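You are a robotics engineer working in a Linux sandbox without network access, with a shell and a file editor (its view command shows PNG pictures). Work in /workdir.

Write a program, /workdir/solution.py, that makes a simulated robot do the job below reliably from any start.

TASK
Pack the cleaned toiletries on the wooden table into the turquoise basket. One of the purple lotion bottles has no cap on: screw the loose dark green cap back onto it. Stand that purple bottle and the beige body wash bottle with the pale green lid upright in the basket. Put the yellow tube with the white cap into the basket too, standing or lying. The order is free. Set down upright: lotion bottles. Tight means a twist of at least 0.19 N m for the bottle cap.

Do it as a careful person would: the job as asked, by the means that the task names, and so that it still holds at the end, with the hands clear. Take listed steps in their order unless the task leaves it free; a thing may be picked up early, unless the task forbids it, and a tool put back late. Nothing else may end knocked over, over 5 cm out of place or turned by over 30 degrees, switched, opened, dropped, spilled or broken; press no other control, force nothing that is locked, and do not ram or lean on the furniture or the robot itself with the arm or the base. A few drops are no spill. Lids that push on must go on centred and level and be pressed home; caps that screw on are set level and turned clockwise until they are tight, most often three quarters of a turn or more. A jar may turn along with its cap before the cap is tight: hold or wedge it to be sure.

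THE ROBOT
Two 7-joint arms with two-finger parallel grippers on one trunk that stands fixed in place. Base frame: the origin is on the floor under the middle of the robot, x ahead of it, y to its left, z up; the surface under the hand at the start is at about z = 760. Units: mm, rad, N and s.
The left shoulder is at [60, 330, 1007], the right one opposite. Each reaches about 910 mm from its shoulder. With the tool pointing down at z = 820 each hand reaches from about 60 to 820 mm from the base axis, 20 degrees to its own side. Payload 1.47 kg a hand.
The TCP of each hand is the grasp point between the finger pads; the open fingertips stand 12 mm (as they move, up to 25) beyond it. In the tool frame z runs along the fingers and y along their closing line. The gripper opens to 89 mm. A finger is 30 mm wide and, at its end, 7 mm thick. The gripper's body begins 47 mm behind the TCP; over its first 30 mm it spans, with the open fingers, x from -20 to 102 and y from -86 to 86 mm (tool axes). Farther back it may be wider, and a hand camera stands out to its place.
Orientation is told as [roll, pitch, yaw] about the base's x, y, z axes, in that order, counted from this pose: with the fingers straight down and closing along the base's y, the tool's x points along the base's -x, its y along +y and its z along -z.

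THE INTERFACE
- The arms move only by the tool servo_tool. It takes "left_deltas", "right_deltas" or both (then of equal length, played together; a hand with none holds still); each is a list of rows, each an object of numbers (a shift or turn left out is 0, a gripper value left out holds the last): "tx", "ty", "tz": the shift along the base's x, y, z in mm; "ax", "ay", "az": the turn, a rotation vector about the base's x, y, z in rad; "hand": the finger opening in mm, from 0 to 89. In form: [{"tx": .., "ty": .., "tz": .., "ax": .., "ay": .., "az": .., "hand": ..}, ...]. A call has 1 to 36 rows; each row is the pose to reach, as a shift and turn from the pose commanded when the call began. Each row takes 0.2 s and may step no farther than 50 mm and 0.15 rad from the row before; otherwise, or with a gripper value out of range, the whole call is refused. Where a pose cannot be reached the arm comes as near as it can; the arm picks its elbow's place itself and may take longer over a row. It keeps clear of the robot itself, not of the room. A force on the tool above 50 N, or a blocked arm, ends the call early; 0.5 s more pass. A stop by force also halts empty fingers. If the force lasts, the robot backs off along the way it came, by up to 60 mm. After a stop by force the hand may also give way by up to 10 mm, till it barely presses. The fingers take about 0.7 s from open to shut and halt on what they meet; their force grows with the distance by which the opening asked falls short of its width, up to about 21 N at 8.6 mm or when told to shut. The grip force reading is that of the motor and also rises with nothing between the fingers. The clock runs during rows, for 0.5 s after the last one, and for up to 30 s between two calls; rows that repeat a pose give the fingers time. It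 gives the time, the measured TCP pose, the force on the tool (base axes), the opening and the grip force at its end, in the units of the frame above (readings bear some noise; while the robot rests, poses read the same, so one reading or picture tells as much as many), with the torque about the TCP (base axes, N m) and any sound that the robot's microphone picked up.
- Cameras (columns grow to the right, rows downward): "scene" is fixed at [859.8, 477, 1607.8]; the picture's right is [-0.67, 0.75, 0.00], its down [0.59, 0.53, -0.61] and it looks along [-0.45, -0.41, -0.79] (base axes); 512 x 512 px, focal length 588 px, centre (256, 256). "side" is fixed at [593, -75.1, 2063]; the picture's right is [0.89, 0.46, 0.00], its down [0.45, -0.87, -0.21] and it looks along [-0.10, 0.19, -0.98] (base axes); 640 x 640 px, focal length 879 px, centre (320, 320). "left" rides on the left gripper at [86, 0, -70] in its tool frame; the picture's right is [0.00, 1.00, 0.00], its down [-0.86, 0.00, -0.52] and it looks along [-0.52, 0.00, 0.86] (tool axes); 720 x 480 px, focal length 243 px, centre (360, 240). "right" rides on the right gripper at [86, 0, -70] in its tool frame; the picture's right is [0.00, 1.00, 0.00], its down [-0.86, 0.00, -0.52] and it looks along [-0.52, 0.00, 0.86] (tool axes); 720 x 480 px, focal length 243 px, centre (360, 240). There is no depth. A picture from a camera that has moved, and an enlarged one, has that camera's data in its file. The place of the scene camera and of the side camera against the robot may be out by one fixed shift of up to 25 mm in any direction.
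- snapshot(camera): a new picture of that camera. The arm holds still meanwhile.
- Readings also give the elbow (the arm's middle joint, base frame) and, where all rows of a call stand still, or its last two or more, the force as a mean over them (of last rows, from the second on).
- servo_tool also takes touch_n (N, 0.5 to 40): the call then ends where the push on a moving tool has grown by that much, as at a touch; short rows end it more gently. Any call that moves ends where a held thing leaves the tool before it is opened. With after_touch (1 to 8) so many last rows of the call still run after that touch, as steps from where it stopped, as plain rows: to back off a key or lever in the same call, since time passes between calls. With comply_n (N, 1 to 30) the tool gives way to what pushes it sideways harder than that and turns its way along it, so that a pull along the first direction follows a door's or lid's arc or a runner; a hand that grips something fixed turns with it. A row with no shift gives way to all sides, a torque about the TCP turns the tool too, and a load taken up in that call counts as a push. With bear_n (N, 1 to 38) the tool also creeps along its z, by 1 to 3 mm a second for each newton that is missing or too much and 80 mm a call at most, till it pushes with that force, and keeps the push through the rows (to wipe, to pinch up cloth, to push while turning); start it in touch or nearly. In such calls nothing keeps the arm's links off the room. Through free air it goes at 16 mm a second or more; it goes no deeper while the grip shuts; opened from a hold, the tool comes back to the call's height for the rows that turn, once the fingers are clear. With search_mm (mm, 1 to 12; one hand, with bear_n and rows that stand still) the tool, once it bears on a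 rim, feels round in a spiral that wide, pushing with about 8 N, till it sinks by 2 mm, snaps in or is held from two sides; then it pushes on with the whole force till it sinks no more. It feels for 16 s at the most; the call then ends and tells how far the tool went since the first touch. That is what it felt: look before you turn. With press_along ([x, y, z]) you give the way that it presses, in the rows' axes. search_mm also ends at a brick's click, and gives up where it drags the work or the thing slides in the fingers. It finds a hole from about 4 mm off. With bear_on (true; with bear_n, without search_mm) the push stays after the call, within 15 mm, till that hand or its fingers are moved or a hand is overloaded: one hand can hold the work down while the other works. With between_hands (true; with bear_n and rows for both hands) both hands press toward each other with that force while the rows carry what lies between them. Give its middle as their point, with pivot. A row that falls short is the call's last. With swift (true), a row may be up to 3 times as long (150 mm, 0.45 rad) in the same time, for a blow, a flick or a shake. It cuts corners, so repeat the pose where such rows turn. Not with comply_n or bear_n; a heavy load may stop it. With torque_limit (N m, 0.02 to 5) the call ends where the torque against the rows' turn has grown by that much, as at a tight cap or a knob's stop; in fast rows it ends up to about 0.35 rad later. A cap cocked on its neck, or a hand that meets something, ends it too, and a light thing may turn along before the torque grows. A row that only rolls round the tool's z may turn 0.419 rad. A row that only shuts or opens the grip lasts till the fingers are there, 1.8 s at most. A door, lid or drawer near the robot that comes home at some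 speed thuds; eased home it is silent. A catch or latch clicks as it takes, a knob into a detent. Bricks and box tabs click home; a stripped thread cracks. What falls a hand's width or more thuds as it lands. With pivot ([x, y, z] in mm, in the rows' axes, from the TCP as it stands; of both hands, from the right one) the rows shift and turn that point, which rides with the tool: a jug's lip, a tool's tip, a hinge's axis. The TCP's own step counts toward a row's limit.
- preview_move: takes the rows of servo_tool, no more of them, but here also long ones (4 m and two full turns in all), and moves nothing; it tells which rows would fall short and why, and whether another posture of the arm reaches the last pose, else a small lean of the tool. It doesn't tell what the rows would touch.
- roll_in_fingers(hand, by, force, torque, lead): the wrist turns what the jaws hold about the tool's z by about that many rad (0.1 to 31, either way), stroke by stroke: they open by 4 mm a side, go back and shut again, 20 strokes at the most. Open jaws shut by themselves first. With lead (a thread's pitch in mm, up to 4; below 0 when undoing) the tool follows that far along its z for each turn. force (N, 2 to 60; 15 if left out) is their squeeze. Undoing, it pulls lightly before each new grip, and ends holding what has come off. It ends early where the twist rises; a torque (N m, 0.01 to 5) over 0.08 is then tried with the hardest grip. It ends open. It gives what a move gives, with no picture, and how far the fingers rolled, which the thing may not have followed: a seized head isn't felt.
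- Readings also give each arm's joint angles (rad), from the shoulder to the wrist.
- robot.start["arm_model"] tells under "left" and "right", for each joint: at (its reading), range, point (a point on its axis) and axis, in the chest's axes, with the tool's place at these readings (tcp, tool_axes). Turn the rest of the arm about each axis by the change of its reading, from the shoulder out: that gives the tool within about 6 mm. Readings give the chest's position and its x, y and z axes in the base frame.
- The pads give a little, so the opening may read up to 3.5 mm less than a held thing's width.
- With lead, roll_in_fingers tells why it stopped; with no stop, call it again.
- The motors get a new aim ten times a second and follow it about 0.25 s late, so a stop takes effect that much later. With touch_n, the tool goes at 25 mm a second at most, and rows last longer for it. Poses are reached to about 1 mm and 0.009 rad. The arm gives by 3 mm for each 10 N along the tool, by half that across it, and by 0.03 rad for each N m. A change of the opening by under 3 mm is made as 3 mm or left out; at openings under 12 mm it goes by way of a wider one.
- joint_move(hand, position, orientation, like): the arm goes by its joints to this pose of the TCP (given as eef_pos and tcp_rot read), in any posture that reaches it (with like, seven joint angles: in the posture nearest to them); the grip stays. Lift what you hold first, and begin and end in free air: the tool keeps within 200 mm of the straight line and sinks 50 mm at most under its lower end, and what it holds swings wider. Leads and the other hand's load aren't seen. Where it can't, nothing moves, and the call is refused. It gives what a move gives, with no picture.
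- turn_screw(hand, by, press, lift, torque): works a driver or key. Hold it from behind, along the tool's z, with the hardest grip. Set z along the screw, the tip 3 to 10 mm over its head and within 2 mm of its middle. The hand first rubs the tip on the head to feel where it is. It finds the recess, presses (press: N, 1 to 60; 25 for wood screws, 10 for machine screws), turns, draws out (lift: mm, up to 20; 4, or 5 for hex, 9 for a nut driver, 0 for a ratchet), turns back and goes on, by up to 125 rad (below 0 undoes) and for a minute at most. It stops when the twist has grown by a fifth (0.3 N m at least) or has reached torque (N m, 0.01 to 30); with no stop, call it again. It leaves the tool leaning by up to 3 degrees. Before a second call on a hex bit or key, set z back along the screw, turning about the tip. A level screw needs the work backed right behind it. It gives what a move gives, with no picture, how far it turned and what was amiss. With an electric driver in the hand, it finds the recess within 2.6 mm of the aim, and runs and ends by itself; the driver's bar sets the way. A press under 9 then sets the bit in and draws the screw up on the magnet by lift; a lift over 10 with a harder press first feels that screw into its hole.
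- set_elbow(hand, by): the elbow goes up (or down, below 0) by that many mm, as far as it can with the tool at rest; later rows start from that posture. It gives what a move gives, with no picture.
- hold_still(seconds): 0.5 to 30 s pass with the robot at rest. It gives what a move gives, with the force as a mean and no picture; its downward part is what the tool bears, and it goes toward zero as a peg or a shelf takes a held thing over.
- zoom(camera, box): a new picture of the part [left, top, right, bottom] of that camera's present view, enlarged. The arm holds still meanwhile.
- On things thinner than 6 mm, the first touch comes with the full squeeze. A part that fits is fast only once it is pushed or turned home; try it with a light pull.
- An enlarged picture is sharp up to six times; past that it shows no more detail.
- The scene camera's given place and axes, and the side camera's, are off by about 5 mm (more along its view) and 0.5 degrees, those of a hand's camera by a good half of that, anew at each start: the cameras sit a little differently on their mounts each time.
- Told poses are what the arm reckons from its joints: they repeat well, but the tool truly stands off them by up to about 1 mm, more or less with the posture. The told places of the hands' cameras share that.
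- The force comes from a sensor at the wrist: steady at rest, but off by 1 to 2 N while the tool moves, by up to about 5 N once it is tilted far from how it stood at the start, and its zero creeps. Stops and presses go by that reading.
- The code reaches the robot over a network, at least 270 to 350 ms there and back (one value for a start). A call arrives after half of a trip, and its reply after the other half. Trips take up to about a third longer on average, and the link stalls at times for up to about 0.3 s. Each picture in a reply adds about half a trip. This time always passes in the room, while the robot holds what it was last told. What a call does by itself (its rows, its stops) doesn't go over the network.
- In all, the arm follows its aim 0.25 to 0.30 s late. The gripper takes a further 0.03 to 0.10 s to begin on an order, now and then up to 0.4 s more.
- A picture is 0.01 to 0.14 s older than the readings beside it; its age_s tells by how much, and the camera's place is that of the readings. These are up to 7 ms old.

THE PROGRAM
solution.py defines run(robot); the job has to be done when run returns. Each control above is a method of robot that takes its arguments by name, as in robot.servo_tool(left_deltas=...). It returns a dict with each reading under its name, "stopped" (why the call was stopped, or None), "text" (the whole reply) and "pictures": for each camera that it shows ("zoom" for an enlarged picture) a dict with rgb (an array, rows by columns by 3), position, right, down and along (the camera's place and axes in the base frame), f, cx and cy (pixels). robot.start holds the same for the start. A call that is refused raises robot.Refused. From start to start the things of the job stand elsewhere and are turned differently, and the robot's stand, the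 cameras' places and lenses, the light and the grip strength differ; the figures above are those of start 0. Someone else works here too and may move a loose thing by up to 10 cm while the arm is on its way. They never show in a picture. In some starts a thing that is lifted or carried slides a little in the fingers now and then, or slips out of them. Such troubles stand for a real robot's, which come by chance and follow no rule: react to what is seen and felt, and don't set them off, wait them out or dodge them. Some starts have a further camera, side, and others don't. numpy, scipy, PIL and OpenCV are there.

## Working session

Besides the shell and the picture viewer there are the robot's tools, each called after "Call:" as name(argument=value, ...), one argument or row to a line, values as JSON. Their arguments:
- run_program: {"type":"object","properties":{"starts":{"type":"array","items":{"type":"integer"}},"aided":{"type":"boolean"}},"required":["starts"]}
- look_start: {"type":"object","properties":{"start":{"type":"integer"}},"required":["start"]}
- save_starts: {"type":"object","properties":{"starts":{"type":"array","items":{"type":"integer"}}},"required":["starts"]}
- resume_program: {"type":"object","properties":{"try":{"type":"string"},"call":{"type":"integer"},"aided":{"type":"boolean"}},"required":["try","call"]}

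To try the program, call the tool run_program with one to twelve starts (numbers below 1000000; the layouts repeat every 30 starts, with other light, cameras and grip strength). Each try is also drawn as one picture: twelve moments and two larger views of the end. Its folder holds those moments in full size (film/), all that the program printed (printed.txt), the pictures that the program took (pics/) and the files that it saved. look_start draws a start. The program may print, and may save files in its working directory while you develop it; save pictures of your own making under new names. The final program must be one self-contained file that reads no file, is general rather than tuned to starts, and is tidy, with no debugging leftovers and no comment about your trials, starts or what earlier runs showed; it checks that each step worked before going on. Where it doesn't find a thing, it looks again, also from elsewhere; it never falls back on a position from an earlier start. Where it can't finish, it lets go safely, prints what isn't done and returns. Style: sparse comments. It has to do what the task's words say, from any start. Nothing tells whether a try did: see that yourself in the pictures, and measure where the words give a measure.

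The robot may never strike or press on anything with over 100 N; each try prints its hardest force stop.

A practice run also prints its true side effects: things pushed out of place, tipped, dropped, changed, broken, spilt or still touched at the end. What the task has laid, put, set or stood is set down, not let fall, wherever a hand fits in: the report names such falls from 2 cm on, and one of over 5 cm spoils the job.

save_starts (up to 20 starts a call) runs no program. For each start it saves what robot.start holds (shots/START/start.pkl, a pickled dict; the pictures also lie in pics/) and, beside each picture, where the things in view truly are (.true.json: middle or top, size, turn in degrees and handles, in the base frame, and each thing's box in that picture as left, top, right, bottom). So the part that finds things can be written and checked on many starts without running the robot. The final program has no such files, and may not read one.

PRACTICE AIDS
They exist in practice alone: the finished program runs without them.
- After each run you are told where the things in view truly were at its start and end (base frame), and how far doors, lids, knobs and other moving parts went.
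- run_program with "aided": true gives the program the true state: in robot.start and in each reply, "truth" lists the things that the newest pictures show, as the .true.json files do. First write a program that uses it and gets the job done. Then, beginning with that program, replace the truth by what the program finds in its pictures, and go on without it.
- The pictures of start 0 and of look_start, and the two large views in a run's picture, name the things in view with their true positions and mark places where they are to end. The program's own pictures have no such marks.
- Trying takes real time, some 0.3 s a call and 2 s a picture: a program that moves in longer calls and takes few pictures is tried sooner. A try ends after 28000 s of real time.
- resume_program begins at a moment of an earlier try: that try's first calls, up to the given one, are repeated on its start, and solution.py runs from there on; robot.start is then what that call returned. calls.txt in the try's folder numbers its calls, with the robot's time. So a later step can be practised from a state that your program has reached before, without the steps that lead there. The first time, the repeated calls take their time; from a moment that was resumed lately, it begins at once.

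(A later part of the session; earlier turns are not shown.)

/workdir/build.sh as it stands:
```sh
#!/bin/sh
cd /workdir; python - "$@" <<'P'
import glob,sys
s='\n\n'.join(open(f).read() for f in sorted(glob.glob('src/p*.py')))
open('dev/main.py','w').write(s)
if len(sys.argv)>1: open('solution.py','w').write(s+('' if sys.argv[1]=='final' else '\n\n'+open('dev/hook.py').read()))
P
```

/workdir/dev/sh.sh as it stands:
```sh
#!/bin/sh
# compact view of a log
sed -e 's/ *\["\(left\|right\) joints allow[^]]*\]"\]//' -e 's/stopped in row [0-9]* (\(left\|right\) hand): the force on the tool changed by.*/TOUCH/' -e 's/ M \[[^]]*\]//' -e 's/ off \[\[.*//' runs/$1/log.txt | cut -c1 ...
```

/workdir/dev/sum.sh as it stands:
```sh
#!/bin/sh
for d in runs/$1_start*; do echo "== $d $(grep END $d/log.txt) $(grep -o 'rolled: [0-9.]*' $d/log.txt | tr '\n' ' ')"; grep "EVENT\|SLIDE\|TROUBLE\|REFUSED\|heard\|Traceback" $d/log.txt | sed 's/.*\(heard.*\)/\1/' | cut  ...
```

```bash
cd /workdir; dev/sum.sh 010
```

```text
== runs/010_start11 END {'t': 11.7, 'n': 4} cpu 1 
heard: thud'];Traceback (most recent call last):; if n in before and n not in [x[0] for x in held.values()] and not (n == 'cap' and job.tight) and np.hypot(;
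== runs/010_start13 END {'t': 3.3, 'n': 1} cpu 1 
Traceback (most recent call last):; if n in before and n not in [x[0] for x in held.values()] and not (n == 'cap' and job.tight) and np.hypot(;
== runs/010_start14 END {'t': 16.3, 'n': 6} cpu 2 
Traceback (most recent call last):; if n in before and n not in [x[0] for x in held.values()] and not (n == 'cap' and job.tight) and np.hypot(;
== runs/010_start15 END {'t': 3.4, 'n': 1} cpu 1 
Traceback (most recent call last):; if n in before and n not in [x[0] for x in held.values()] and not (n == 'cap' and job.tight) and np.hypot(;
== runs/010_start16 END {'t': 3.3, 'n': 1} cpu 1 
Traceback (most recent call last):; if n in before and n not in [x[0] for x in held.values()] and not (n == 'cap' and job.tight) and np.hypot(;
== runs/010_start18 END {'t': 4.1, 'n': 1} cpu 1 
Traceback (most recent call last):; if n in before and n not in [x[0] for x in held.values()] and not (n == 'cap' and job.tight) and np.hypot(;
== runs/010_start20 END {'t': 3.3, 'n': 1} cpu 1 
Traceback (most recent call last):; if n in before and n not in [x[0] for x in held.values()] and not (n == 'cap' and job.tight) and np.hypot(;
== runs/010_start8 END {'t': 6.5, 'n': 1} cpu 1 
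Traceback (most recent call last):; if n in before and n not in [x[0] for x in held.values()] and not (n == 'cap' and job.tight) and np.hypot(;
```

```bash
cd /workdir && sed -i "s/            if n in before and n not in/            if n != 'farx' and n in before and n not in/" dev/hook.py && ./build.sh dev
```

```text
(no output)
```

Call:
run_program(
  starts=[8],
  aided=true,
)

```text
start 8: the program ran to its end; ended at 331 s after 151 calls; force stops 0; side effects: none; picture: runs/011_start8/film.png
truly, at the start (base frame, mm): slim lotion bottle middle [710.0, 147.0, 840.0], turned 135.0 degrees; basket top [733.0, 362.0, 764.0], turned 1.0 degrees; body wash bottle middle [444.0, 218.0, 821.0], turned -111.0 degrees; sun lotion tube middle [633.0, 95.0, 774.0], turned 164.0 degrees; plastic basket middle [733.0, 362.0, 800.0], turned 1.0 degrees; body wash bottle lid middle [444.0, 218.0, 889.0], turned to -0.0 degrees (shut 0.0, open 150.0); bottle cap middle [540.0, -100.0, 775.0], turned -90.0 degrees; sponge middle [700.0, 570.0, 776.0]; tube cap middle [649.0, 155.0, 780.0], turned 164.0 degrees; nail brush middle [680.0, 690.0, 777.0], turned -15.0 degrees
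truly, at the end (base frame, mm): slim lotion bottle middle [674.0, 390.0, 843.0], turned -165.0 degrees; basket top [733.0, 362.0, 764.0], turned 1.0 degrees; body wash bottle middle [795.0, 331.0, 824.0], turned -160.0 degrees; sun lotion tube middle [724.0, 355.0, 777.0], turned 120.0 degrees; plastic basket middle [733.0, 362.0, 800.0], turned 1.0 degrees; bottle cap middle [674.0, 390.0, 923.0], turned -27.0 degrees; wipes pack flap middle [577.0, -353.0, 797.0], turned to -0.0 degrees (shut 0.0, open 176.0); wet wipe middle [578.0, -358.0, 783.0], its own corners [[658.0, -292.0, 783.0], [480.0, -322.0, 783.0], [487.0, -359.0, 784.0], [664.0, -329.0, 784.0]], 66% lying open; wipes pack middle [577.0, -353.0, 778.0], turned -170.0 degrees
truly, parts that move: body wash bottle lid turns from 0 (shut) to 150 (open) degrees: -0 at the start, -0 to -0 on the way, -0 at the end; wipes pack flap turns from 0 (shut) to 176 (open) degrees: -0 at the start, -0 to -0 on the way, -0 at the end; shampoo bottle lid turns from 0 (shut) to 150 (open) degrees: -0 at the start, -0 to -0 on the way, -0 at the end; soap pump slides from 0 (shut) to 13 (open) mm: -0 at the start, -0 to -0 on the way, -0 at the end
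All is packed, and the cap is tight.
```

```bash
cd /workdir; dev/sum.sh 011 30
```

```text
== runs/011_start8 END {'t': 330.8, 'n': 151} cpu 17 rolled: 5.986 
 SLIDE wash [-3. 0.4 7.8 1. ]; SLIDE wash [-3.4 1.5 11.6 2. ];
```

Call:
run_program(
  starts=[11,13,14,15,16,18,20,21,22,23],
  aided=true,
)

```text
start 11: the program ran to its end; ended at 576 s after 232 calls; force stops 0; side effects: none; picture: runs/012_start11/film.png
truly, at the start (base frame, mm): slim lotion bottle middle [710.0, -53.0, 840.0], turned -30.0 degrees; basket top [771.0, 377.0, 764.0], turned 157.0 degrees; body wash bottle middle [462.0, 21.0, 821.0], turned -68.0 degrees; sun lotion tube middle [967.0, 151.0, 774.0], turned 98.0 degrees; plastic basket middle [771.0, 377.0, 800.0], turned 157.0 degrees; body wash bottle lid middle [462.0, 21.0, 889.0], turned to -0.0 degrees (shut 0.0, open 150.0); wipes pack flap middle [627.0, -353.0, 797.0], turned to -0.0 degrees (shut 0.0, open 176.0); wet wipe middle [628.0, -358.0, 783.0], its own corners [[708.0, -292.0, 783.0], [530.0, -322.0, 783.0], [537.0, -359.0, 784.0], [714.0, -329.0, 784.0]], 66% lying open; wipes pack middle [627.0, -354.0, 778.0], turned -170.0 degrees
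truly, at the end (base frame, mm): slim lotion bottle middle [824.0, 344.0, 843.0], turned 51.0 degrees; basket top [771.0, 377.0, 764.0], turned 157.0 degrees; body wash bottle middle [723.0, 396.0, 824.0], turned -28.0 degrees; sun lotion tube middle [967.0, 151.0, 774.0], turned 98.0 degrees; plastic basket middle [771.0, 377.0, 800.0], turned 157.0 degrees; wipes pack flap middle [627.0, -353.0, 797.0], turned to -0.0 degrees (shut 0.0, open 176.0)
truly, parts that move: body wash bottle lid turns from 0 (shut) to 150 (open) degrees: -0 at the start, -0 to -0 on the way, -0 at the end; wipes pack flap turns from 0 (shut) to 176 (open) degrees: -0 at the start, -0 to -0 on the way, -0 at the end; shampoo bottle lid turns from 0 (shut) to 150 (open) degrees: -0 at the start, -0 to -0 on the way, -0 at the end; soap pump slides from 0 (shut) to 13 (open) mm: -0 at the start, -0 to -0 on the way, -0 at the end
Looking again: found no way to pack the tube
Looking again: found no way to pack the tube
Looking again: found no way to pack the tube
Looking again: found no way to pack the tube
Looking again: found no way to pack the tube
Looking again: found no way to pack the tube
Looking again: found no way to pack the tube
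Looking again: found no way to pack the tube
Looking again: found no way to pack the tube
Not done: tube

start 13: the program ran to its end; ended at 658 s after 270 calls; force stops 0; side effects: none; picture: runs/012_start13/film.png
truly, at the start (base frame, mm): slim lotion bottle middle [857.0, -168.0, 840.0], turned 65.0 degrees; basket top [746.0, 186.0, 764.0], turned -152.0 degrees; body wash bottle middle [502.0, -107.0, 821.0], turned 66.0 degrees; sun lotion tube middle [807.0, -156.0, 774.0], turned 146.0 degrees; plastic basket middle [746.0, 186.0, 800.0], turned -152.0 degrees; body wash bottle lid middle [502.0, -107.0, 889.0], turned to -0.0 degrees (shut 0.0, open 150.0); bottle cap middle [590.0, -150.0, 775.0], turned -90.0 degrees; wipes pack flap middle [627.0, -403.0, 797.0], turned to -0.0 degrees (shut 0.0, open 176.0); wet wipe middle [628.0, -408.0, 783.0], its own corners [[708.0, -342.0, 783.0], [530.0, -372.0, 783.0], [537.0, -409.0, 784.0], [714.0, -379.0, 784.0]], 66% lying open; wipes pack middle [627.0, -404.0, 778.0], turned -170.0 degrees
truly, at the end (base frame, mm): slim lotion bottle middle [807.0, 199.0, 843.0], turned 148.0 degrees; basket top [746.0, 186.0, 764.0], turned -152.0 degrees; body wash bottle middle [692.0, 160.0, 824.0], turned 129.0 degrees; sun lotion tube middle [846.0, -129.0, 774.0], turned 125.0 degrees; plastic basket middle [746.0, 186.0, 800.0], turned -152.0 degrees; wipes pack flap middle [627.0, -403.0, 797.0], turned to -0.0 degrees (shut 0.0, open 176.0)
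truly, parts that move: body wash bottle lid turns from 0 (shut) to 150 (open) degrees: -0 at the start, -0 to -0 on the way, -0 at the end; wipes pack flap turns from 0 (shut) to 176 (open) degrees: -0 at the start, -0 to -0 on the way, -0 at the end; shampoo bottle lid turns from 0 (shut) to 150 (open) degrees: -0 at the start, -0 to -0 on the way, -0 at the end
Looking again: the fingers did not shut on the tube as they should
Looking again: the fingers did not shut on the tube as they should
Looking again: the fingers did not shut on the tube as they should
Looking again: found no way to pack the tube
Looking again: found no way to pack the tube
Looking again: found no way to pack the tube
Looking again: found no way to pack the tube
Looking again: found no way to pack the tube
Looking again: found no way to pack the tube
Not done: tube

start 14: the program ran to its end; ended at 642 s after 275 calls; force stops 0; side effects: none; picture: runs/012_start14/film.png
truly, at the start (base frame, mm): slim lotion bottle middle [736.0, -222.0, 840.0], turned 159.0 degrees; basket top [686.0, 276.0, 764.0], turned -56.0 degrees; body wash bottle middle [543.0, -206.0, 821.0], turned -4.0 degrees; sun lotion tube middle [569.0, -158.0, 774.0], turned -82.0 degrees; plastic basket middle [686.0, 276.0, 800.0], turned -56.0 degrees; wipes pack flap middle [527.0, -403.0, 797.0], turned to -0.0 degrees (shut 0.0, open 176.0); wet wipe middle [528.0, -408.0, 783.0], its own corners [[608.0, -342.0, 783.0], [430.0, -372.0, 783.0], [437.0, -409.0, 784.0], [614.0, -379.0, 784.0]], 66% lying open; wipes pack middle [527.0, -404.0, 778.0], turned -170.0 degrees
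truly, at the end (base frame, mm): slim lotion bottle middle [652.0, 305.0, 843.0], turned -159.0 degrees; basket top [686.0, 276.0, 764.0], turned -56.0 degrees; body wash bottle middle [696.0, 218.0, 824.0], turned -69.0 degrees; sun lotion tube middle [602.0, -45.0, 774.0], turned -98.0 degrees; plastic basket middle [686.0, 276.0, 800.0], turned -56.0 degrees; wipes pack flap middle [527.0, -403.0, 797.0], turned to -0.0 degrees (shut 0.0, open 176.0); bottle cap middle [652.0, 305.0, 923.0], turned -73.0 degrees; wet wipe middle [528.0, -408.0, 783.0], its own corners [[608.0, -342.0, 783.0], [430.0, -372.0, 783.0], [437.0, -409.0, 784.0], [614.0, -379.0, 784.0]], 66% lying open; wipes pack middle [527.0, -404.0, 778.0], turned -170.0 degrees
truly, parts that move: wipes pack flap turns from 0 (shut) to 176 (open) degrees: -0 at the start, -0 to -0 on the way, -0 at the end; body wash bottle lid turns from 0 (shut) to 150 (open) degrees: -0 at the start, -0 to -0 on the way, -0 at the end; shampoo bottle lid turns from 0 (shut) to 150 (open) degrees: -0 at the start, -0 to -0 on the way, -0 at the end; soap pump slides from 0 (shut) to 13 (open) mm: -0 at the start, -0 to -0 on the way, -0 at the end
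Looking again: the tube slipped out of the fingers
Looking again: the tube slipped out of the fingers
Looking again: found no way to pack the tube
Looking again: found no way to pack the tube
Looking again: found no way to pack the tube
Looking again: found no way to pack the tube
Looking again: found no way to pack the tube
Looking again: found no way to pack the tube
Not done: tube

start 15: the program ran to its end; ended at 688 s after 279 calls; force stops 0; side effects: none; picture: runs/012_start15/film.png
truly, at the start (base frame, mm): slim lotion bottle middle [642.0, -163.0, 840.0], turned -96.0 degrees; basket top [708.0, 186.0, 764.0], turned -43.0 degrees; body wash bottle middle [502.0, 115.0, 821.0], turned 114.0 degrees; sun lotion tube middle [749.0, -67.0, 774.0], turned -179.0 degrees; plastic basket middle [708.0, 186.0, 800.0], turned -43.0 degrees; body wash bottle lid middle [502.0, 115.0, 889.0], turned to -0.0 degrees (shut 0.0, open 150.0); bottle cap middle [540.0, -150.0, 775.0], turned -90.0 degrees; wipes pack flap middle [577.0, -403.0, 797.0], turned to -0.0 degrees (shut 0.0, open 176.0); wet wipe middle [578.0, -408.0, 783.0], its own corners [[658.0, -342.0, 783.0], [480.0, -372.0, 783.0], [487.0, -409.0, 784.0], [664.0, -379.0, 784.0]], 66% lying open; wipes pack middle [577.0, -404.0, 778.0], turned -170.0 degrees
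truly, at the end (base frame, mm): slim lotion bottle middle [685.0, 245.0, 843.0], turned -59.0 degrees; basket top [709.0, 189.0, 764.0], turned -42.0 degrees; body wash bottle middle [705.0, 158.0, 824.0], turned 122.0 degrees; sun lotion tube middle [709.0, 65.0, 780.0], turned 67.0 degrees; plastic basket middle [709.0, 189.0, 800.0], turned -42.0 degrees; wipes pack flap middle [577.0, -403.0, 797.0], turned to -0.0 degrees (shut 0.0, open 176.0); wet wipe middle [578.0, -408.0, 783.0], its own corners [[658.0, -342.0, 783.0], [480.0, -372.0, 783.0], [487.0, -409.0, 784.0], [664.0, -379.0, 784.0]], 66% lying open; wipes pack middle [577.0, -404.0, 778.0], turned -170.0 degrees; bottle cap middle [685.0, 245.0, 923.0], turned -92.0 degrees
truly, parts that move: body wash bottle lid turns from 0 (shut) to 150 (open) degrees: -0 at the start, -0 to -0 on the way, -0 at the end; wipes pack flap turns from 0 (shut) to 176 (open) degrees: -0 at the start, -0 to -0 on the way, -0 at the end; shampoo bottle lid turns from 0 (shut) to 150 (open) degrees: -0 at the start, -0 to -0 on the way, -0 at the end
Looking again: the tube slipped out of the fingers
Looking again: the wash slid in the fingers
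Looking again: the wash slipped out of the fingers
Not done: tube

start 16: the program ran to its end; ended at 376 s after 174 calls; force stops 0; side effects: none; picture: runs/012_start16/film.png
truly, at the start (base frame, mm): slim lotion bottle middle [713.0, -148.0, 840.0], turned -63.0 degrees; basket top [823.0, 109.0, 764.0], turned -12.0 degrees; body wash bottle middle [414.0, 153.0, 821.0], turned 99.0 degrees; sun lotion tube middle [904.0, -249.0, 774.0], turned 110.0 degrees; plastic basket middle [823.0, 109.0, 800.0], turned -12.0 degrees; body wash bottle lid middle [414.0, 153.0, 889.0], turned to -0.0 degrees (shut 0.0, open 150.0); bottle cap middle [540.0, -200.0, 775.0], turned -90.0 degrees; wipes pack flap middle [577.0, -453.0, 797.0], turned to -0.0 degrees (shut 0.0, open 176.0); wet wipe middle [578.0, -458.0, 783.0], its own corners [[658.0, -392.0, 783.0], [480.0, -422.0, 783.0], [487.0, -459.0, 784.0], [664.0, -429.0, 784.0]], 66% lying open; wipes pack middle [577.0, -454.0, 778.0], turned -170.0 degrees
truly, at the end (base frame, mm): slim lotion bottle middle [880.0, 120.0, 843.0], turned -28.0 degrees; basket top [823.0, 109.0, 764.0], turned -12.0 degrees; body wash bottle middle [751.0, 86.0, 824.0], turned 136.0 degrees; sun lotion tube middle [819.0, 91.0, 777.0], turned -131.0 degrees; plastic basket middle [823.0, 109.0, 800.0], turned -12.0 degrees; wipes pack flap middle [577.0, -453.0, 797.0], turned to -0.0 degrees (shut 0.0, open 176.0); wet wipe middle [578.0, -458.0, 783.0], its own corners [[658.0, -392.0, 783.0], [480.0, -422.0, 783.0], [487.0, -459.0, 784.0], [664.0, -429.0, 784.0]], 66% lying open; wipes pack middle [577.0, -454.0, 778.0], turned -170.0 degrees
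truly, parts that move: body wash bottle lid turns from 0 (shut) to 150 (open) degrees: -0 at the start, -0 to -0 on the way, -0 at the end; wipes pack flap turns from 0 (shut) to 176 (open) degrees: -0 at the start, -0 to -0 on the way, -0 at the end; shampoo bottle lid turns from 0 (shut) to 150 (open) degrees: -0 at the start, -0 to -0 on the way, -0 at the end
All is packed, and the cap is tight.

start 18: the program ran to its end; ended at 366 s after 174 calls; force stops 0; side effects: none; picture: runs/012_start18/film.png
truly, at the start (base frame, mm): slim lotion bottle middle [762.0, -71.0, 840.0], turned 100.0 degrees; basket top [826.0, 261.0, 764.0], turned -79.0 degrees; body wash bottle middle [574.0, 161.0, 821.0], turned 27.0 degrees; sun lotion tube middle [659.0, -215.0, 774.0], turned -48.0 degrees; plastic basket middle [826.0, 261.0, 800.0], turned -79.0 degrees; body wash bottle lid middle [574.0, 161.0, 889.0], turned to -0.0 degrees (shut 0.0, open 150.0); bottle cap middle [540.0, -150.0, 775.0], turned -90.0 degrees
truly, at the end (base frame, mm): slim lotion bottle middle [820.0, 192.0, 843.0], turned 160.0 degrees; basket top [827.0, 261.0, 764.0], turned -79.0 degrees; body wash bottle middle [830.0, 327.0, 824.0], turned 162.0 degrees; sun lotion tube middle [831.0, 261.0, 777.0], turned -123.0 degrees; plastic basket middle [827.0, 261.0, 800.0], turned -79.0 degrees; wipes pack flap middle [577.0, -403.0, 797.0], turned to -0.0 degrees (shut 0.0, open 176.0); wet wipe middle [578.0, -408.0, 783.0], its own corners [[658.0, -342.0, 783.0], [480.0, -372.0, 783.0], [487.0, -409.0, 784.0], [664.0, -379.0, 784.0]], 66% lying open; wipes pack middle [577.0, -404.0, 778.0], turned -170.0 degrees
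truly, parts that move: body wash bottle lid turns from 0 (shut) to 150 (open) degrees: -0 at the start, -0 to -0 on the way, -0 at the end; wipes pack flap turns from 0 (shut) to 176 (open) degrees: -0 at the start, -0 to -0 on the way, -0 at the end; shampoo bottle lid turns from 0 (shut) to 150 (open) degrees: -0 at the start, -0 to -0 on the way, -0 at the end; soap pump slides from 0 (shut) to 13 (open) mm: -0 at the start, -0 to -0 on the way, -0 at the end
All is packed, and the cap is tight.

start 20: the program ran to its end; ended at 342 s after 149 calls; force stops 0; side effects: none; picture: runs/012_start20/film.png
truly, at the start (base frame, mm): slim lotion bottle middle [695.0, -152.0, 840.0], turned -59.0 degrees; basket top [665.0, 190.0, 764.0], turned 103.0 degrees; body wash bottle middle [385.0, -126.0, 821.0], turned 93.0 degrees; sun lotion tube middle [796.0, -33.0, 774.0], turned -58.0 degrees; plastic basket middle [665.0, 190.0, 800.0], turned 103.0 degrees; body wash bottle lid middle [385.0, -126.0, 889.0], turned to -0.0 degrees (shut 0.0, open 150.0); bottle cap middle [540.0, -200.0, 775.0], turned -90.0 degrees; wipes pack flap middle [577.0, -453.0, 797.0], turned to -0.0 degrees (shut 0.0, open 176.0); wet wipe middle [578.0, -458.0, 783.0], its own corners [[658.0, -392.0, 783.0], [480.0, -422.0, 783.0], [487.0, -459.0, 784.0], [664.0, -429.0, 784.0]], 66% lying open; wipes pack middle [577.0, -454.0, 778.0], turned -170.0 degrees
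truly, at the end (base frame, mm): slim lotion bottle middle [630.0, 198.0, 843.0], turned -92.0 degrees; basket top [666.0, 190.0, 764.0], turned 104.0 degrees; body wash bottle middle [667.0, 257.0, 824.0], turned 165.0 degrees; sun lotion tube middle [677.0, 160.0, 777.0], turned -30.0 degrees; plastic basket middle [666.0, 190.0, 800.0], turned 104.0 degrees; bottle cap middle [630.0, 198.0, 923.0], turned -87.0 degrees; wipes pack flap middle [577.0, -453.0, 797.0], turned to -0.0 degrees (shut 0.0, open 176.0); wet wipe middle [578.0, -458.0, 783.0], its own corners [[658.0, -392.0, 783.0], [480.0, -422.0, 783.0], [487.0, -459.0, 784.0], [664.0, -429.0, 784.0]], 66% lying open; body wash bottle lid middle [667.0, 257.0, 892.0], turned to -0.0 degrees (shut 0.0, open 150.0); wipes pack middle [577.0, -454.0, 778.0], turned -170.0 degrees
truly, parts that move: body wash bottle lid turns from 0 (shut) to 150 (open) degrees: -0 at the start, -0 to -0 on the way, -0 at the end; wipes pack flap turns from 0 (shut) to 176 (open) degrees: -0 at the start, -0 to -0 on the way, -0 at the end; shampoo bottle lid turns from 0 (shut) to 150 (open) degrees: -0 at the start, -0 to -0 on the way, -0 at the end
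All is packed, and the cap is tight.

start 21: the program ran to its end; ended at 440 s after 197 calls; force stops 0; side effects: none; picture: runs/012_start21/film.png
truly, at the start (base frame, mm): slim lotion bottle middle [804.0, -78.0, 840.0], turned 52.0 degrees; basket top [621.0, 376.0, 764.0], turned 20.0 degrees; body wash bottle middle [579.0, 188.0, 821.0], turned -131.0 degrees; sun lotion tube middle [706.0, 105.0, 774.0], turned -18.0 degrees; plastic basket middle [621.0, 376.0, 800.0], turned 20.0 degrees; body wash bottle lid middle [579.0, 188.0, 889.0], turned to -0.0 degrees (shut 0.0, open 150.0); wipes pack flap middle [527.0, -353.0, 797.0], turned to -0.0 degrees (shut 0.0, open 176.0); wet wipe middle [528.0, -358.0, 783.0], its own corners [[608.0, -292.0, 783.0], [430.0, -322.0, 783.0], [437.0, -359.0, 784.0], [614.0, -329.0, 784.0]], 66% lying open; wipes pack middle [527.0, -354.0, 778.0], turned -170.0 degrees
truly, at the end (base frame, mm): slim lotion bottle middle [664.0, 425.0, 843.0], turned -175.0 degrees; basket top [621.0, 376.0, 764.0], turned 20.0 degrees; body wash bottle middle [572.0, 325.0, 824.0], turned -169.0 degrees; sun lotion tube middle [621.0, 376.0, 777.0], turned 81.0 degrees; plastic basket middle [621.0, 376.0, 800.0], turned 20.0 degrees; body wash bottle lid middle [572.0, 325.0, 892.0], turned to -0.0 degrees (shut 0.0, open 150.0); wipes pack flap middle [527.0, -353.0, 797.0], turned to -0.0 degrees (shut 0.0, open 176.0); bottle cap middle [665.0, 425.0, 923.0], turned -19.0 degrees; wet wipe middle [528.0, -358.0, 783.0], its own corners [[608.0, -292.0, 783.0], [430.0, -322.0, 783.0], [437.0, -359.0, 784.0], [614.0, -329.0, 784.0]], 66% lying open; wipes pack middle [527.0, -354.0, 778.0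], turned -170.0 degrees
truly, parts that move: body wash bottle lid turns from 0 (shut) to 150 (open) degrees: -0 at the start, -0 to -0 on the way, -0 at the end; wipes pack flap turns from 0 (shut) to 176 (open) degrees: -0 at the start, -0 to -0 on the way, -0 at the end; shampoo bottle lid turns from 0 (shut) to 150 (open) degrees: -0 at the start, -0 to -0 on the way, -0 at the end; soap pump slides from 0 (shut) to 13 (open) mm: -0 at the start, -0 to -0 on the way, -0 at the end
Looking again: the wash slid in the fingers
All is packed, and the cap is tight.

start 22: the program ran to its end; ended at 375 s after 171 calls; force stops 0; side effects: none; picture: runs/012_start22/film.png
truly, at the start (base frame, mm): slim lotion bottle middle [718.0, 7.0, 840.0], turned 58.0 degrees; basket top [715.0, 186.0, 764.0], turned 179.0 degrees; body wash bottle middle [623.0, -173.0, 821.0], turned 53.0 degrees; sun lotion tube middle [751.0, -97.0, 774.0], turned -92.0 degrees; plastic basket middle [715.0, 186.0, 800.0], turned 179.0 degrees; body wash bottle lid middle [623.0, -173.0, 889.0], turned to -0.0 degrees (shut 0.0, open 150.0); bottle cap middle [490.0, -200.0, 775.0], turned -90.0 degrees
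truly, at the end (base frame, mm): slim lotion bottle middle [773.0, 215.0, 843.0], turned 160.0 degrees; basket top [715.0, 186.0, 764.0], turned 179.0 degrees; body wash bottle middle [654.0, 151.0, 824.0], turned 0.0 degrees; sun lotion tube middle [721.0, 180.0, 777.0], turned -119.0 degrees; plastic basket middle [715.0, 186.0, 800.0], turned 179.0 degrees; wipes pack flap middle [527.0, -453.0, 797.0], turned to -0.0 degrees (shut 0.0, open 176.0); wet wipe middle [528.0, -458.0, 783.0], its own corners [[608.0, -392.0, 783.0], [430.0, -422.0, 783.0], [437.0, -459.0, 784.0], [614.0, -429.0, 784.0]], 66% lying open; wipes pack middle [527.0, -453.0, 778.0], turned -170.0 degrees
truly, parts that move: body wash bottle lid turns from 0 (shut) to 150 (open) degrees: -0 at the start, -0 to -0 on the way, -0 at the end; wipes pack flap turns from 0 (shut) to 176 (open) degrees: -0 at the start, -0 to -0 on the way, -0 at the end; shampoo bottle lid turns from 0 (shut) to 150 (open) degrees: -0 at the start, -0 to -0 on the way, -0 at the end; soap pump slides from 0 (shut) to 13 (open) mm: -0 at the start, -0 to -0 on the way, -0 at the end
All is packed, and the cap is tight.

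start 23: the program ran to its end; ended at 385 s after 178 calls; force stops 0; side effects: none; picture: runs/012_start23/film.png
truly, at the start (base frame, mm): slim lotion bottle middle [832.0, -206.0, 840.0], turned -25.0 degrees; basket top [715.0, 290.0, 764.0], turned -38.0 degrees; body wash bottle middle [491.0, 77.0, 821.0], turned 50.0 degrees; sun lotion tube middle [819.0, -61.0, 774.0], turned -37.0 degrees; plastic basket middle [715.0, 290.0, 800.0], turned -38.0 degrees; body wash bottle lid middle [491.0, 77.0, 889.0], turned to -0.0 degrees (shut 0.0, open 150.0); bottle cap middle [590.0, -150.0, 775.0], turned -90.0 degrees
truly, at the end (base frame, mm): slim lotion bottle middle [742.0, 228.0, 843.0], turned 156.0 degrees; basket top [715.0, 290.0, 764.0], turned -38.0 degrees; body wash bottle middle [686.0, 348.0, 824.0], turned 158.0 degrees; sun lotion tube middle [715.0, 287.0, 777.0], turned 81.0 degrees; plastic basket middle [715.0, 290.0, 800.0], turned -38.0 degrees; body wash bottle lid middle [686.0, 348.0, 892.0], turned to -0.0 degrees (shut 0.0, open 150.0); wipes pack flap middle [627.0, -403.0, 797.0], turned to -0.0 degrees (shut 0.0, open 176.0)
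truly, parts that move: body wash bottle lid turns from 0 (shut) to 150 (open) degrees: -0 at the start, -0 to -0 on the way, -0 at the end; wipes pack flap turns from 0 (shut) to 176 (open) degrees: -0 at the start, -0 to -0 on the way, -0 at the end; shampoo bottle lid turns from 0 (shut) to 150 (open) degrees: -0 at the start, -0 to -0 on the way, -0 at the end
All is packed, and the cap is tight.
```

```bash
cd /workdir; dev/sum.sh 012
```

```text
== runs/012_start11 END {'t': 574.9, 'n': 232} cpu 78 rolled: 6.074 
heard: thud'];!!! TROUBLE found no way to pack the tube;!!! TROUBLE found no way to pack the tube;!!! TROUBLE found no way to pack the tube;!!! TROUBLE found no way to pack the tube;!!! TROUBLE found no way to pack the tube;!!! TROUBLE found no way to pack the tube;!!! TROUBLE found no way to pack the tube;!!! TROUBLE found no way to pack the tube;!!! TROUBLE found no way to pack the tube;
== runs/012_start13 END {'t': 657.5, 'n': 270} cpu 89 rolled: 5.969 
!!! TROUBLE the fingers did not shut on the tube as they should;!!! TROUBLE the fingers did not shut on the tube as they should; EVENT tube moved by 15 8; EVENT tube moved by 18 5;!!! TROUBLE the fingers did not shut on the tube as they should;!!! TROUBLE found no way to pack the tube;!!! TROUBLE found no way to pack the tube;!!! TROUBLE found no way to pack the tube;!!! TROUBLE found no way to pack the tube;!!! TROUBLE found no way to pack the tube;!!! TROUBLE found no way to pack the tube;
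== runs/012_start14 END {'t': 641.6, 'n': 275} cpu 90 rolled: 5.986 
 SLIDE tube [-14. 26.8 6.8 0. ];!!! TROUBLE the tube slipped out of the fingers; SLIDE tube [-3.8 -3.6 4.8 -4. ]; SLIDE tube [-2.4 11.8 10.1 0. ]; SLIDE tube [-7.6 19.7 31.7 0. ];!!! TROUBLE the tube slipped out of the fingers;!!! TROUBLE found no way to pack the tube;!!! TROUBLE found no way to pack the tube;!!! TROUBLE found no way to pack the tube;!!! TROUBLE found no way to pack the tube;!!! TROUBLE found no way to pack the tube;!!! TROUBLE found no way to pack the tube;
== runs/012_start15 END {'t': 687.9, 'n': 279} cpu 128 rolled: 5.986 
 SLIDE tube [ 11.4 -60.2 119.8 5. ];!!! TROUBLE the tube slipped out of the fingers;!!! TROUBLE the wash slid in the fingers; SLIDE wash [ 1.3 -4.5 36.5 -1. ];!!! TROUBLE the wash slipped out of the fingers;
== runs/012_start16 END {'t': 376.1, 'n': 174} cpu 18 rolled: 5.969 

== runs/012_start18 END {'t': 366.3, 'n': 174} cpu 18 rolled: 5.986 

== runs/012_start20 END {'t': 342.2, 'n': 149} cpu 16 rolled: 5.986 
 SLIDE cap [ 2.9 -0.5 -0.5 0. ];
== runs/012_start21 END {'t': 439.4, 'n': 197} cpu 35 rolled: 6.161 
!!! TROUBLE the wash slid in the fingers; SLIDE bottle [-5. 0.4 5.3 1. ]; SLIDE bottle [-10. -0.6 10. 0. ]; SLIDE bottle [-14.8 0.2 15. 0. ];
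== runs/012_start22 END {'t': 374.4, 'n': 171} cpu 19 rolled: 5.986 
 SLIDE bottle [-4. -0.2 0.6 0. ];
== runs/012_start23 END {'t': 385.2, 'n': 178} cpu 18 rolled: 5.986 
```

```bash
cd /workdir; for s in 15 21; do dev/sh.sh 012_start$s 175 > /tmp/l; for n in $(grep -n TROUBLE /tmp/l | cut -d: -f1); do sed -n "$((n-5)),$((n))p" /tmp/l; echo; done; done; dev/sh.sh 012_start15 250 | grep "survey\|transfer" | head -12
```

```text
      T tube 659 -31 803 89 85
48 106s servo l  (681.7 7.1 911.5 -4 12) o0.0 F [-0.1, 0.2, 0.5] stopped in row 7 (left hand): the held thing left the tool; the commanded pose is now the measured one 
      T tube 709 65 780 67 90
      T basket 709 189 800 -42 0
   SLIDE tube [ 11.4 -60.2 119.8   5. ]
!!! TROUBLE the tube slipped out of the fingers

  > observe #94  wash(503 114 116) e(0.6 -1.2 2) [0.1s]
95 245s servo l {'touch_n': 4} (502.1 113.7 867.1 -64 -0) o64.8 F [0.2, 0.1, 0.1]  
  > observe #96  wash(502 114 113) e(0.1 -0.7 -1) [0.1s]
97 247s servo l  (502.5 113.8 867.3 -64 -0) o38.5 F [0.2, 0.1, 0.3]  
98 249s servo l  (502.7 113.7 908.2 -64 0) o33.5 F [0.5, 0.7, 1.8]  
!!! TROUBLE the wash slid in the fingers

!!! TROUBLE the wash slid in the fingers
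  > transfer wash l c0/0 x0 z107 h180 t0 o65 ->(510,120,116) lift40 [0.0s]
100 251s servo l  (502.1 113.9 943.7 -64 0) o0.0 F [0.1, 0.2, 0.1] stopped in row 5 (left hand): the held thing left the tool; the commanded pose is now the measured one 
      T wash 507 115 821 112 0
   SLIDE wash [ 1.3 -4.5 36.5 -1. ]
!!! TROUBLE the wash slipped out of the fingers

58 134s servo l {'touch_n': 4} (581.0 189.3 866.9 44 -0) o64.8 F [0.1, -0.1, -0.1]  
  > observe #59  wash(577 189 -141) e(-1.9 1.2 -10) [0.1s]
60 136s servo l  (581.2 189.4 867.4 44 0) o38.3 F [0.0, 0.2, 0.1]  
61 138s servo l  (581.4 189.8 906.9 44 0) o35.1 F [0.1, -0.1, -1.4]  
      T wash 580 189 832 -131 0
!!! TROUBLE the wash slid in the fingers

  > survey basket(708 185 136) e(0.4 -0.6 -1) open(642 -162 80) e(-0.2 1.5 -4) wash(503 115 111) e(1.0 -0.4 -3) tube(748 -66 89) e(-0.6 0.6 -2) cap(541 -148 0) e(0.9 1.7 -0)
  > transfer tube none (14 picks 920 places) [0.0s]
  > transfer tube r c3/9 x8 z30 h0 t48 o66 ->(660,-30,-1) lift152 [0.3s]
  > transfer tube l c0/5 x12 z30 h0 t12 o66 ->(708,185,-14) lift127 [0.1s]
  > survey basket(709 188 -43) e(-0.4 -1.0 -1) open(642 -163 84) e(-0.2 -0.2 -0) wash(504 115 112) e(1.6 -0.2 -2) cap(540 -149 0) e(0.0 1.0 -0)
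  > transfer wash l c0/0 x0 z107 h180 t0 o65 ->(706,158,122) lift148 [0.2s]
  > transfer wash l c0/0 x0 z107 h180 t0 o65 ->(510,120,116) lift40 [0.0s]
  > survey basket(709 188 -43) e(-0.4 -1.0 -1) open(642 -163 84) e(-0.2 -0.2 -0) wash(509 114 111) e(1.8 -0.5 -1) cap(540 -149 0) e(0.0 1.0 -0)
  > transfer wash l c0/0 x0 z107 h180 t0 o65 ->(705,158,122) lift148 [0.3s]
  > transfer bottle l c2/14 x6 z111 h180 t45 o65 ->(570,0,129) lift40 [0.0s]
  > transfer cap r c0/0 x0 z32 h30 t0 o58 ->(570,-0,0) lift225 [0.1s]
  > transfer bottle l c1/2 x6 z111 h180 t45 o65 ->(685,242,122) lift218 [0.1s]
```

```bash
cd /workdir; dev/sh.sh 012_start14 150 | grep -v " joint " | awk '/found no way/{exit} 1' | sed -n '5,75p' | grep -v "none\|^  > observe #[0-9]*  " | cut -c1-140
```

```text
      T cap 478 -152 775 -97 0
  > survey basket(686 276 124) e(0.0 0.0 0) open(736 -222 159) e(-0.5 -0.1 -0) wash(543 -205 -8) e(-0.0 0.8 -4) tube(568 -156 -171) e(-1.4 1
  > transfer tube r drag c6/13 x-46 z30 h180 t-12 o58 ->(600,-90,167) lift5 [0.2s]
15 45s servo r  (330.4 -400.4 1130.0 35 55) o58.0 F [-0.2, 0.3, -0.1]  
18 51s servo r  (613.6 -153.0 848.0 8 -12) o58.0 F [-0.1, 0.2, 0.1]  
20 55s servo r {'touch_n': 4} (615.6 -152.7 790.6 7 -12) o58.0 F [0.0, 0.1, -0.2]  
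22 57s servo r  (616.5 -152.6 792.2 7 -12) o38.9 F [0.7, -0.1, 2.2]  
      T tube 569 -158 774 -84 85
23 58s servo r  (615.8 -152.5 793.8 7 -12) o38.9 F [-0.1, 0.1, -0.9]  
      T tube 569 -158 776 -84 85
25 60s servo r  (633.7 -116.8 795.2 -6 -12) o0.0 F [0.0, 0.3, 0.0] stopped in row 4 (right hand): the held thing left the tool; the commande
      T tube 569 -137 774 -95 85
   SLIDE tube [-14.   26.8   6.8   0. ]
!!! TROUBLE the tube slipped out of the fingers
26 62s servo r  (633.6 -116.6 795.5 -6 -12) o24.0 F [0.2, 0.6, 0.6]  
      T tube 568 -137 774 -99 85
27 65s servo r  (602.9 -127.9 1051.0 -6 -12) o24.0 F [0.1, 0.1, -0.4]  
29 70s servo r  (330.4 -400.0 1129.7 35 55) o88.8 F [0.1, 0.2, -0.1]  
  > survey basket(685 276 123) e(-0.6 0.0 -1) open(735 -222 161) e(-1.3 -0.4 2) wash(543 -206 174) e(-0.3 -0.2 -2) tube(567 -135 171) e(-1.0
  > transfer tube r drag c7/13 x-46 z30 h180 t-12 o58 ->(600,-90,171) lift5 [0.4s]
42 107s servo r  (330.3 -400.3 1129.6 35 55) o57.6 F [0.0, 0.6, -0.2]  
45 114s servo r  (612.4 -146.5 848.8 -10 -12) o57.6 F [0.0, 0.3, -0.1]  
47 117s servo r {'touch_n': 4} (615.3 -146.0 791.1 -9 -12) o57.6 F [-0.1, 0.1, -0.1]  
49 119s servo r  (615.4 -145.9 791.9 -9 -12) o38.9 F [1.5, 0.2, 1.9]  
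50 120s servo r  (615.0 -145.8 793.0 -9 -12) o38.9 F [-0.1, 0.1, -0.8]  
52 123s servo r  (645.3 -97.0 795.6 -9 -12) o38.4 F [-0.1, 0.1, -1.1]  
      T tube 597 -88 778 -97 85
55 125s servo r {'touch_n': 4} (645.6 -97.1 796.0 -9 -12) o38.4 F [-0.1, 0.0, -0.9]  
56 126s servo r {'touch_n': 2.5} (649.1 -95.9 802.1 -9 -12) o23.6 F [1.1, 0.4, 10.2] TOUCH 
      T tube 598 -83 780 -89 81
   SLIDE tube [-3.8 -3.6  4.8 -4. ]
57 128s servo r  (649.1 -95.7 801.7 -9 -12) o35.2 F [-0.1, 0.2, -0.3]  
      T tube 596 -98 774 -90 85
   SLIDE tube [-2.4 11.8 10.1  0. ]
58 133s servo r  (599.7 -115.4 1040.8 -9 -12) o35.2 F [0.0, 0.1, -0.4]  
  > observe #59 MOVED basket(685 276 123) e(-0.6 0.0 -1) open(735 -222 161) e(-1.3 -0.4 2) wash(543 -206 174) e(-0.3 -0.2 -2) tube(595 -99 -
  > transfer tube l c1/7 x-2 z28 h180 t0 o66 ->(685,276,153) lift128 [0.2s]
61 140s servo l  (330.0 399.5 1129.9 -35 55) o66.0 F [-0.8, 0.0, 0.5]  
64 147s servo l  (598.0 -97.7 858.6 1 -0) o66.0 F [0.2, 0.1, 0.7]  
66 151s servo l {'touch_n': 4} (599.8 -96.9 787.2 1 0) o66.0 F [-0.1, 0.3, 0.2]  
68 153s servo l  (599.9 -96.9 787.6 1 0) o41.5 F [-0.5, 0.5, 0.1]  
69 154s servo l  (599.7 -96.8 818.1 1 0) o41.5 F [0.1, 0.2, -1.0]  
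      T tube 596 -97 804 -89 85
71 157s servo l  (615.1 -26.3 819.8 -5 0) o0.0 F [0.0, 0.1, -0.2] stopped in row 5 (left hand): the held thing left the tool; the commanded 
      T tube 602 -45 774 -98 85
   SLIDE tube [-7.6 19.7 31.7  0. ]
!!! TROUBLE the tube slipped out of the fingers
72 158s servo l  (615.1 -26.3 819.6 -5 0) o24.0 F [0.0, 0.2, -0.2]  
73 161s servo l  (594.7 -13.5 1049.3 -5 0) o24.0 F [0.0, -0.1, -0.5]  
75 166s servo l  (330.1 400.0 1129.6 -35 55) o88.8 F [-0.6, 0.0, 0.4]  
76 168s servo r  (330.3 -400.0 1129.8 35 55) o88.8 F [0.0, 0.4, -0.1]  
  > survey basket(686 276 123) e(0.0 0.0 -1) open(735 -222 158) e(-1.0 -0.4 -1) wash(543 -207 4) e(0.1 -0.8 8) tube(601 -44 171) e(-1.0 1.0 
  > transfer wash l c1/2 x-2 z111 h0 t15 o65 ->(696,218,-72) lift148 [0.1s]
89 201s servo l  (330.0 400.2 1130.2 -35 55) o64.8 F [-0.8, -0.3, 0.2]  
92 207s servo l  (539.1 -201.7 965.8 -6 15) o64.8 F [-0.3, 0.2, -0.5]  
94 212s servo l {'touch_n': 4} (541.5 -206.3 870.5 -7 15) o64.8 F [-0.5, 0.1, 0.0]  
96 215s servo l  (541.5 -206.4 871.0 -7 15) o37.9 F [-0.3, 0.2, 0.0]  
```

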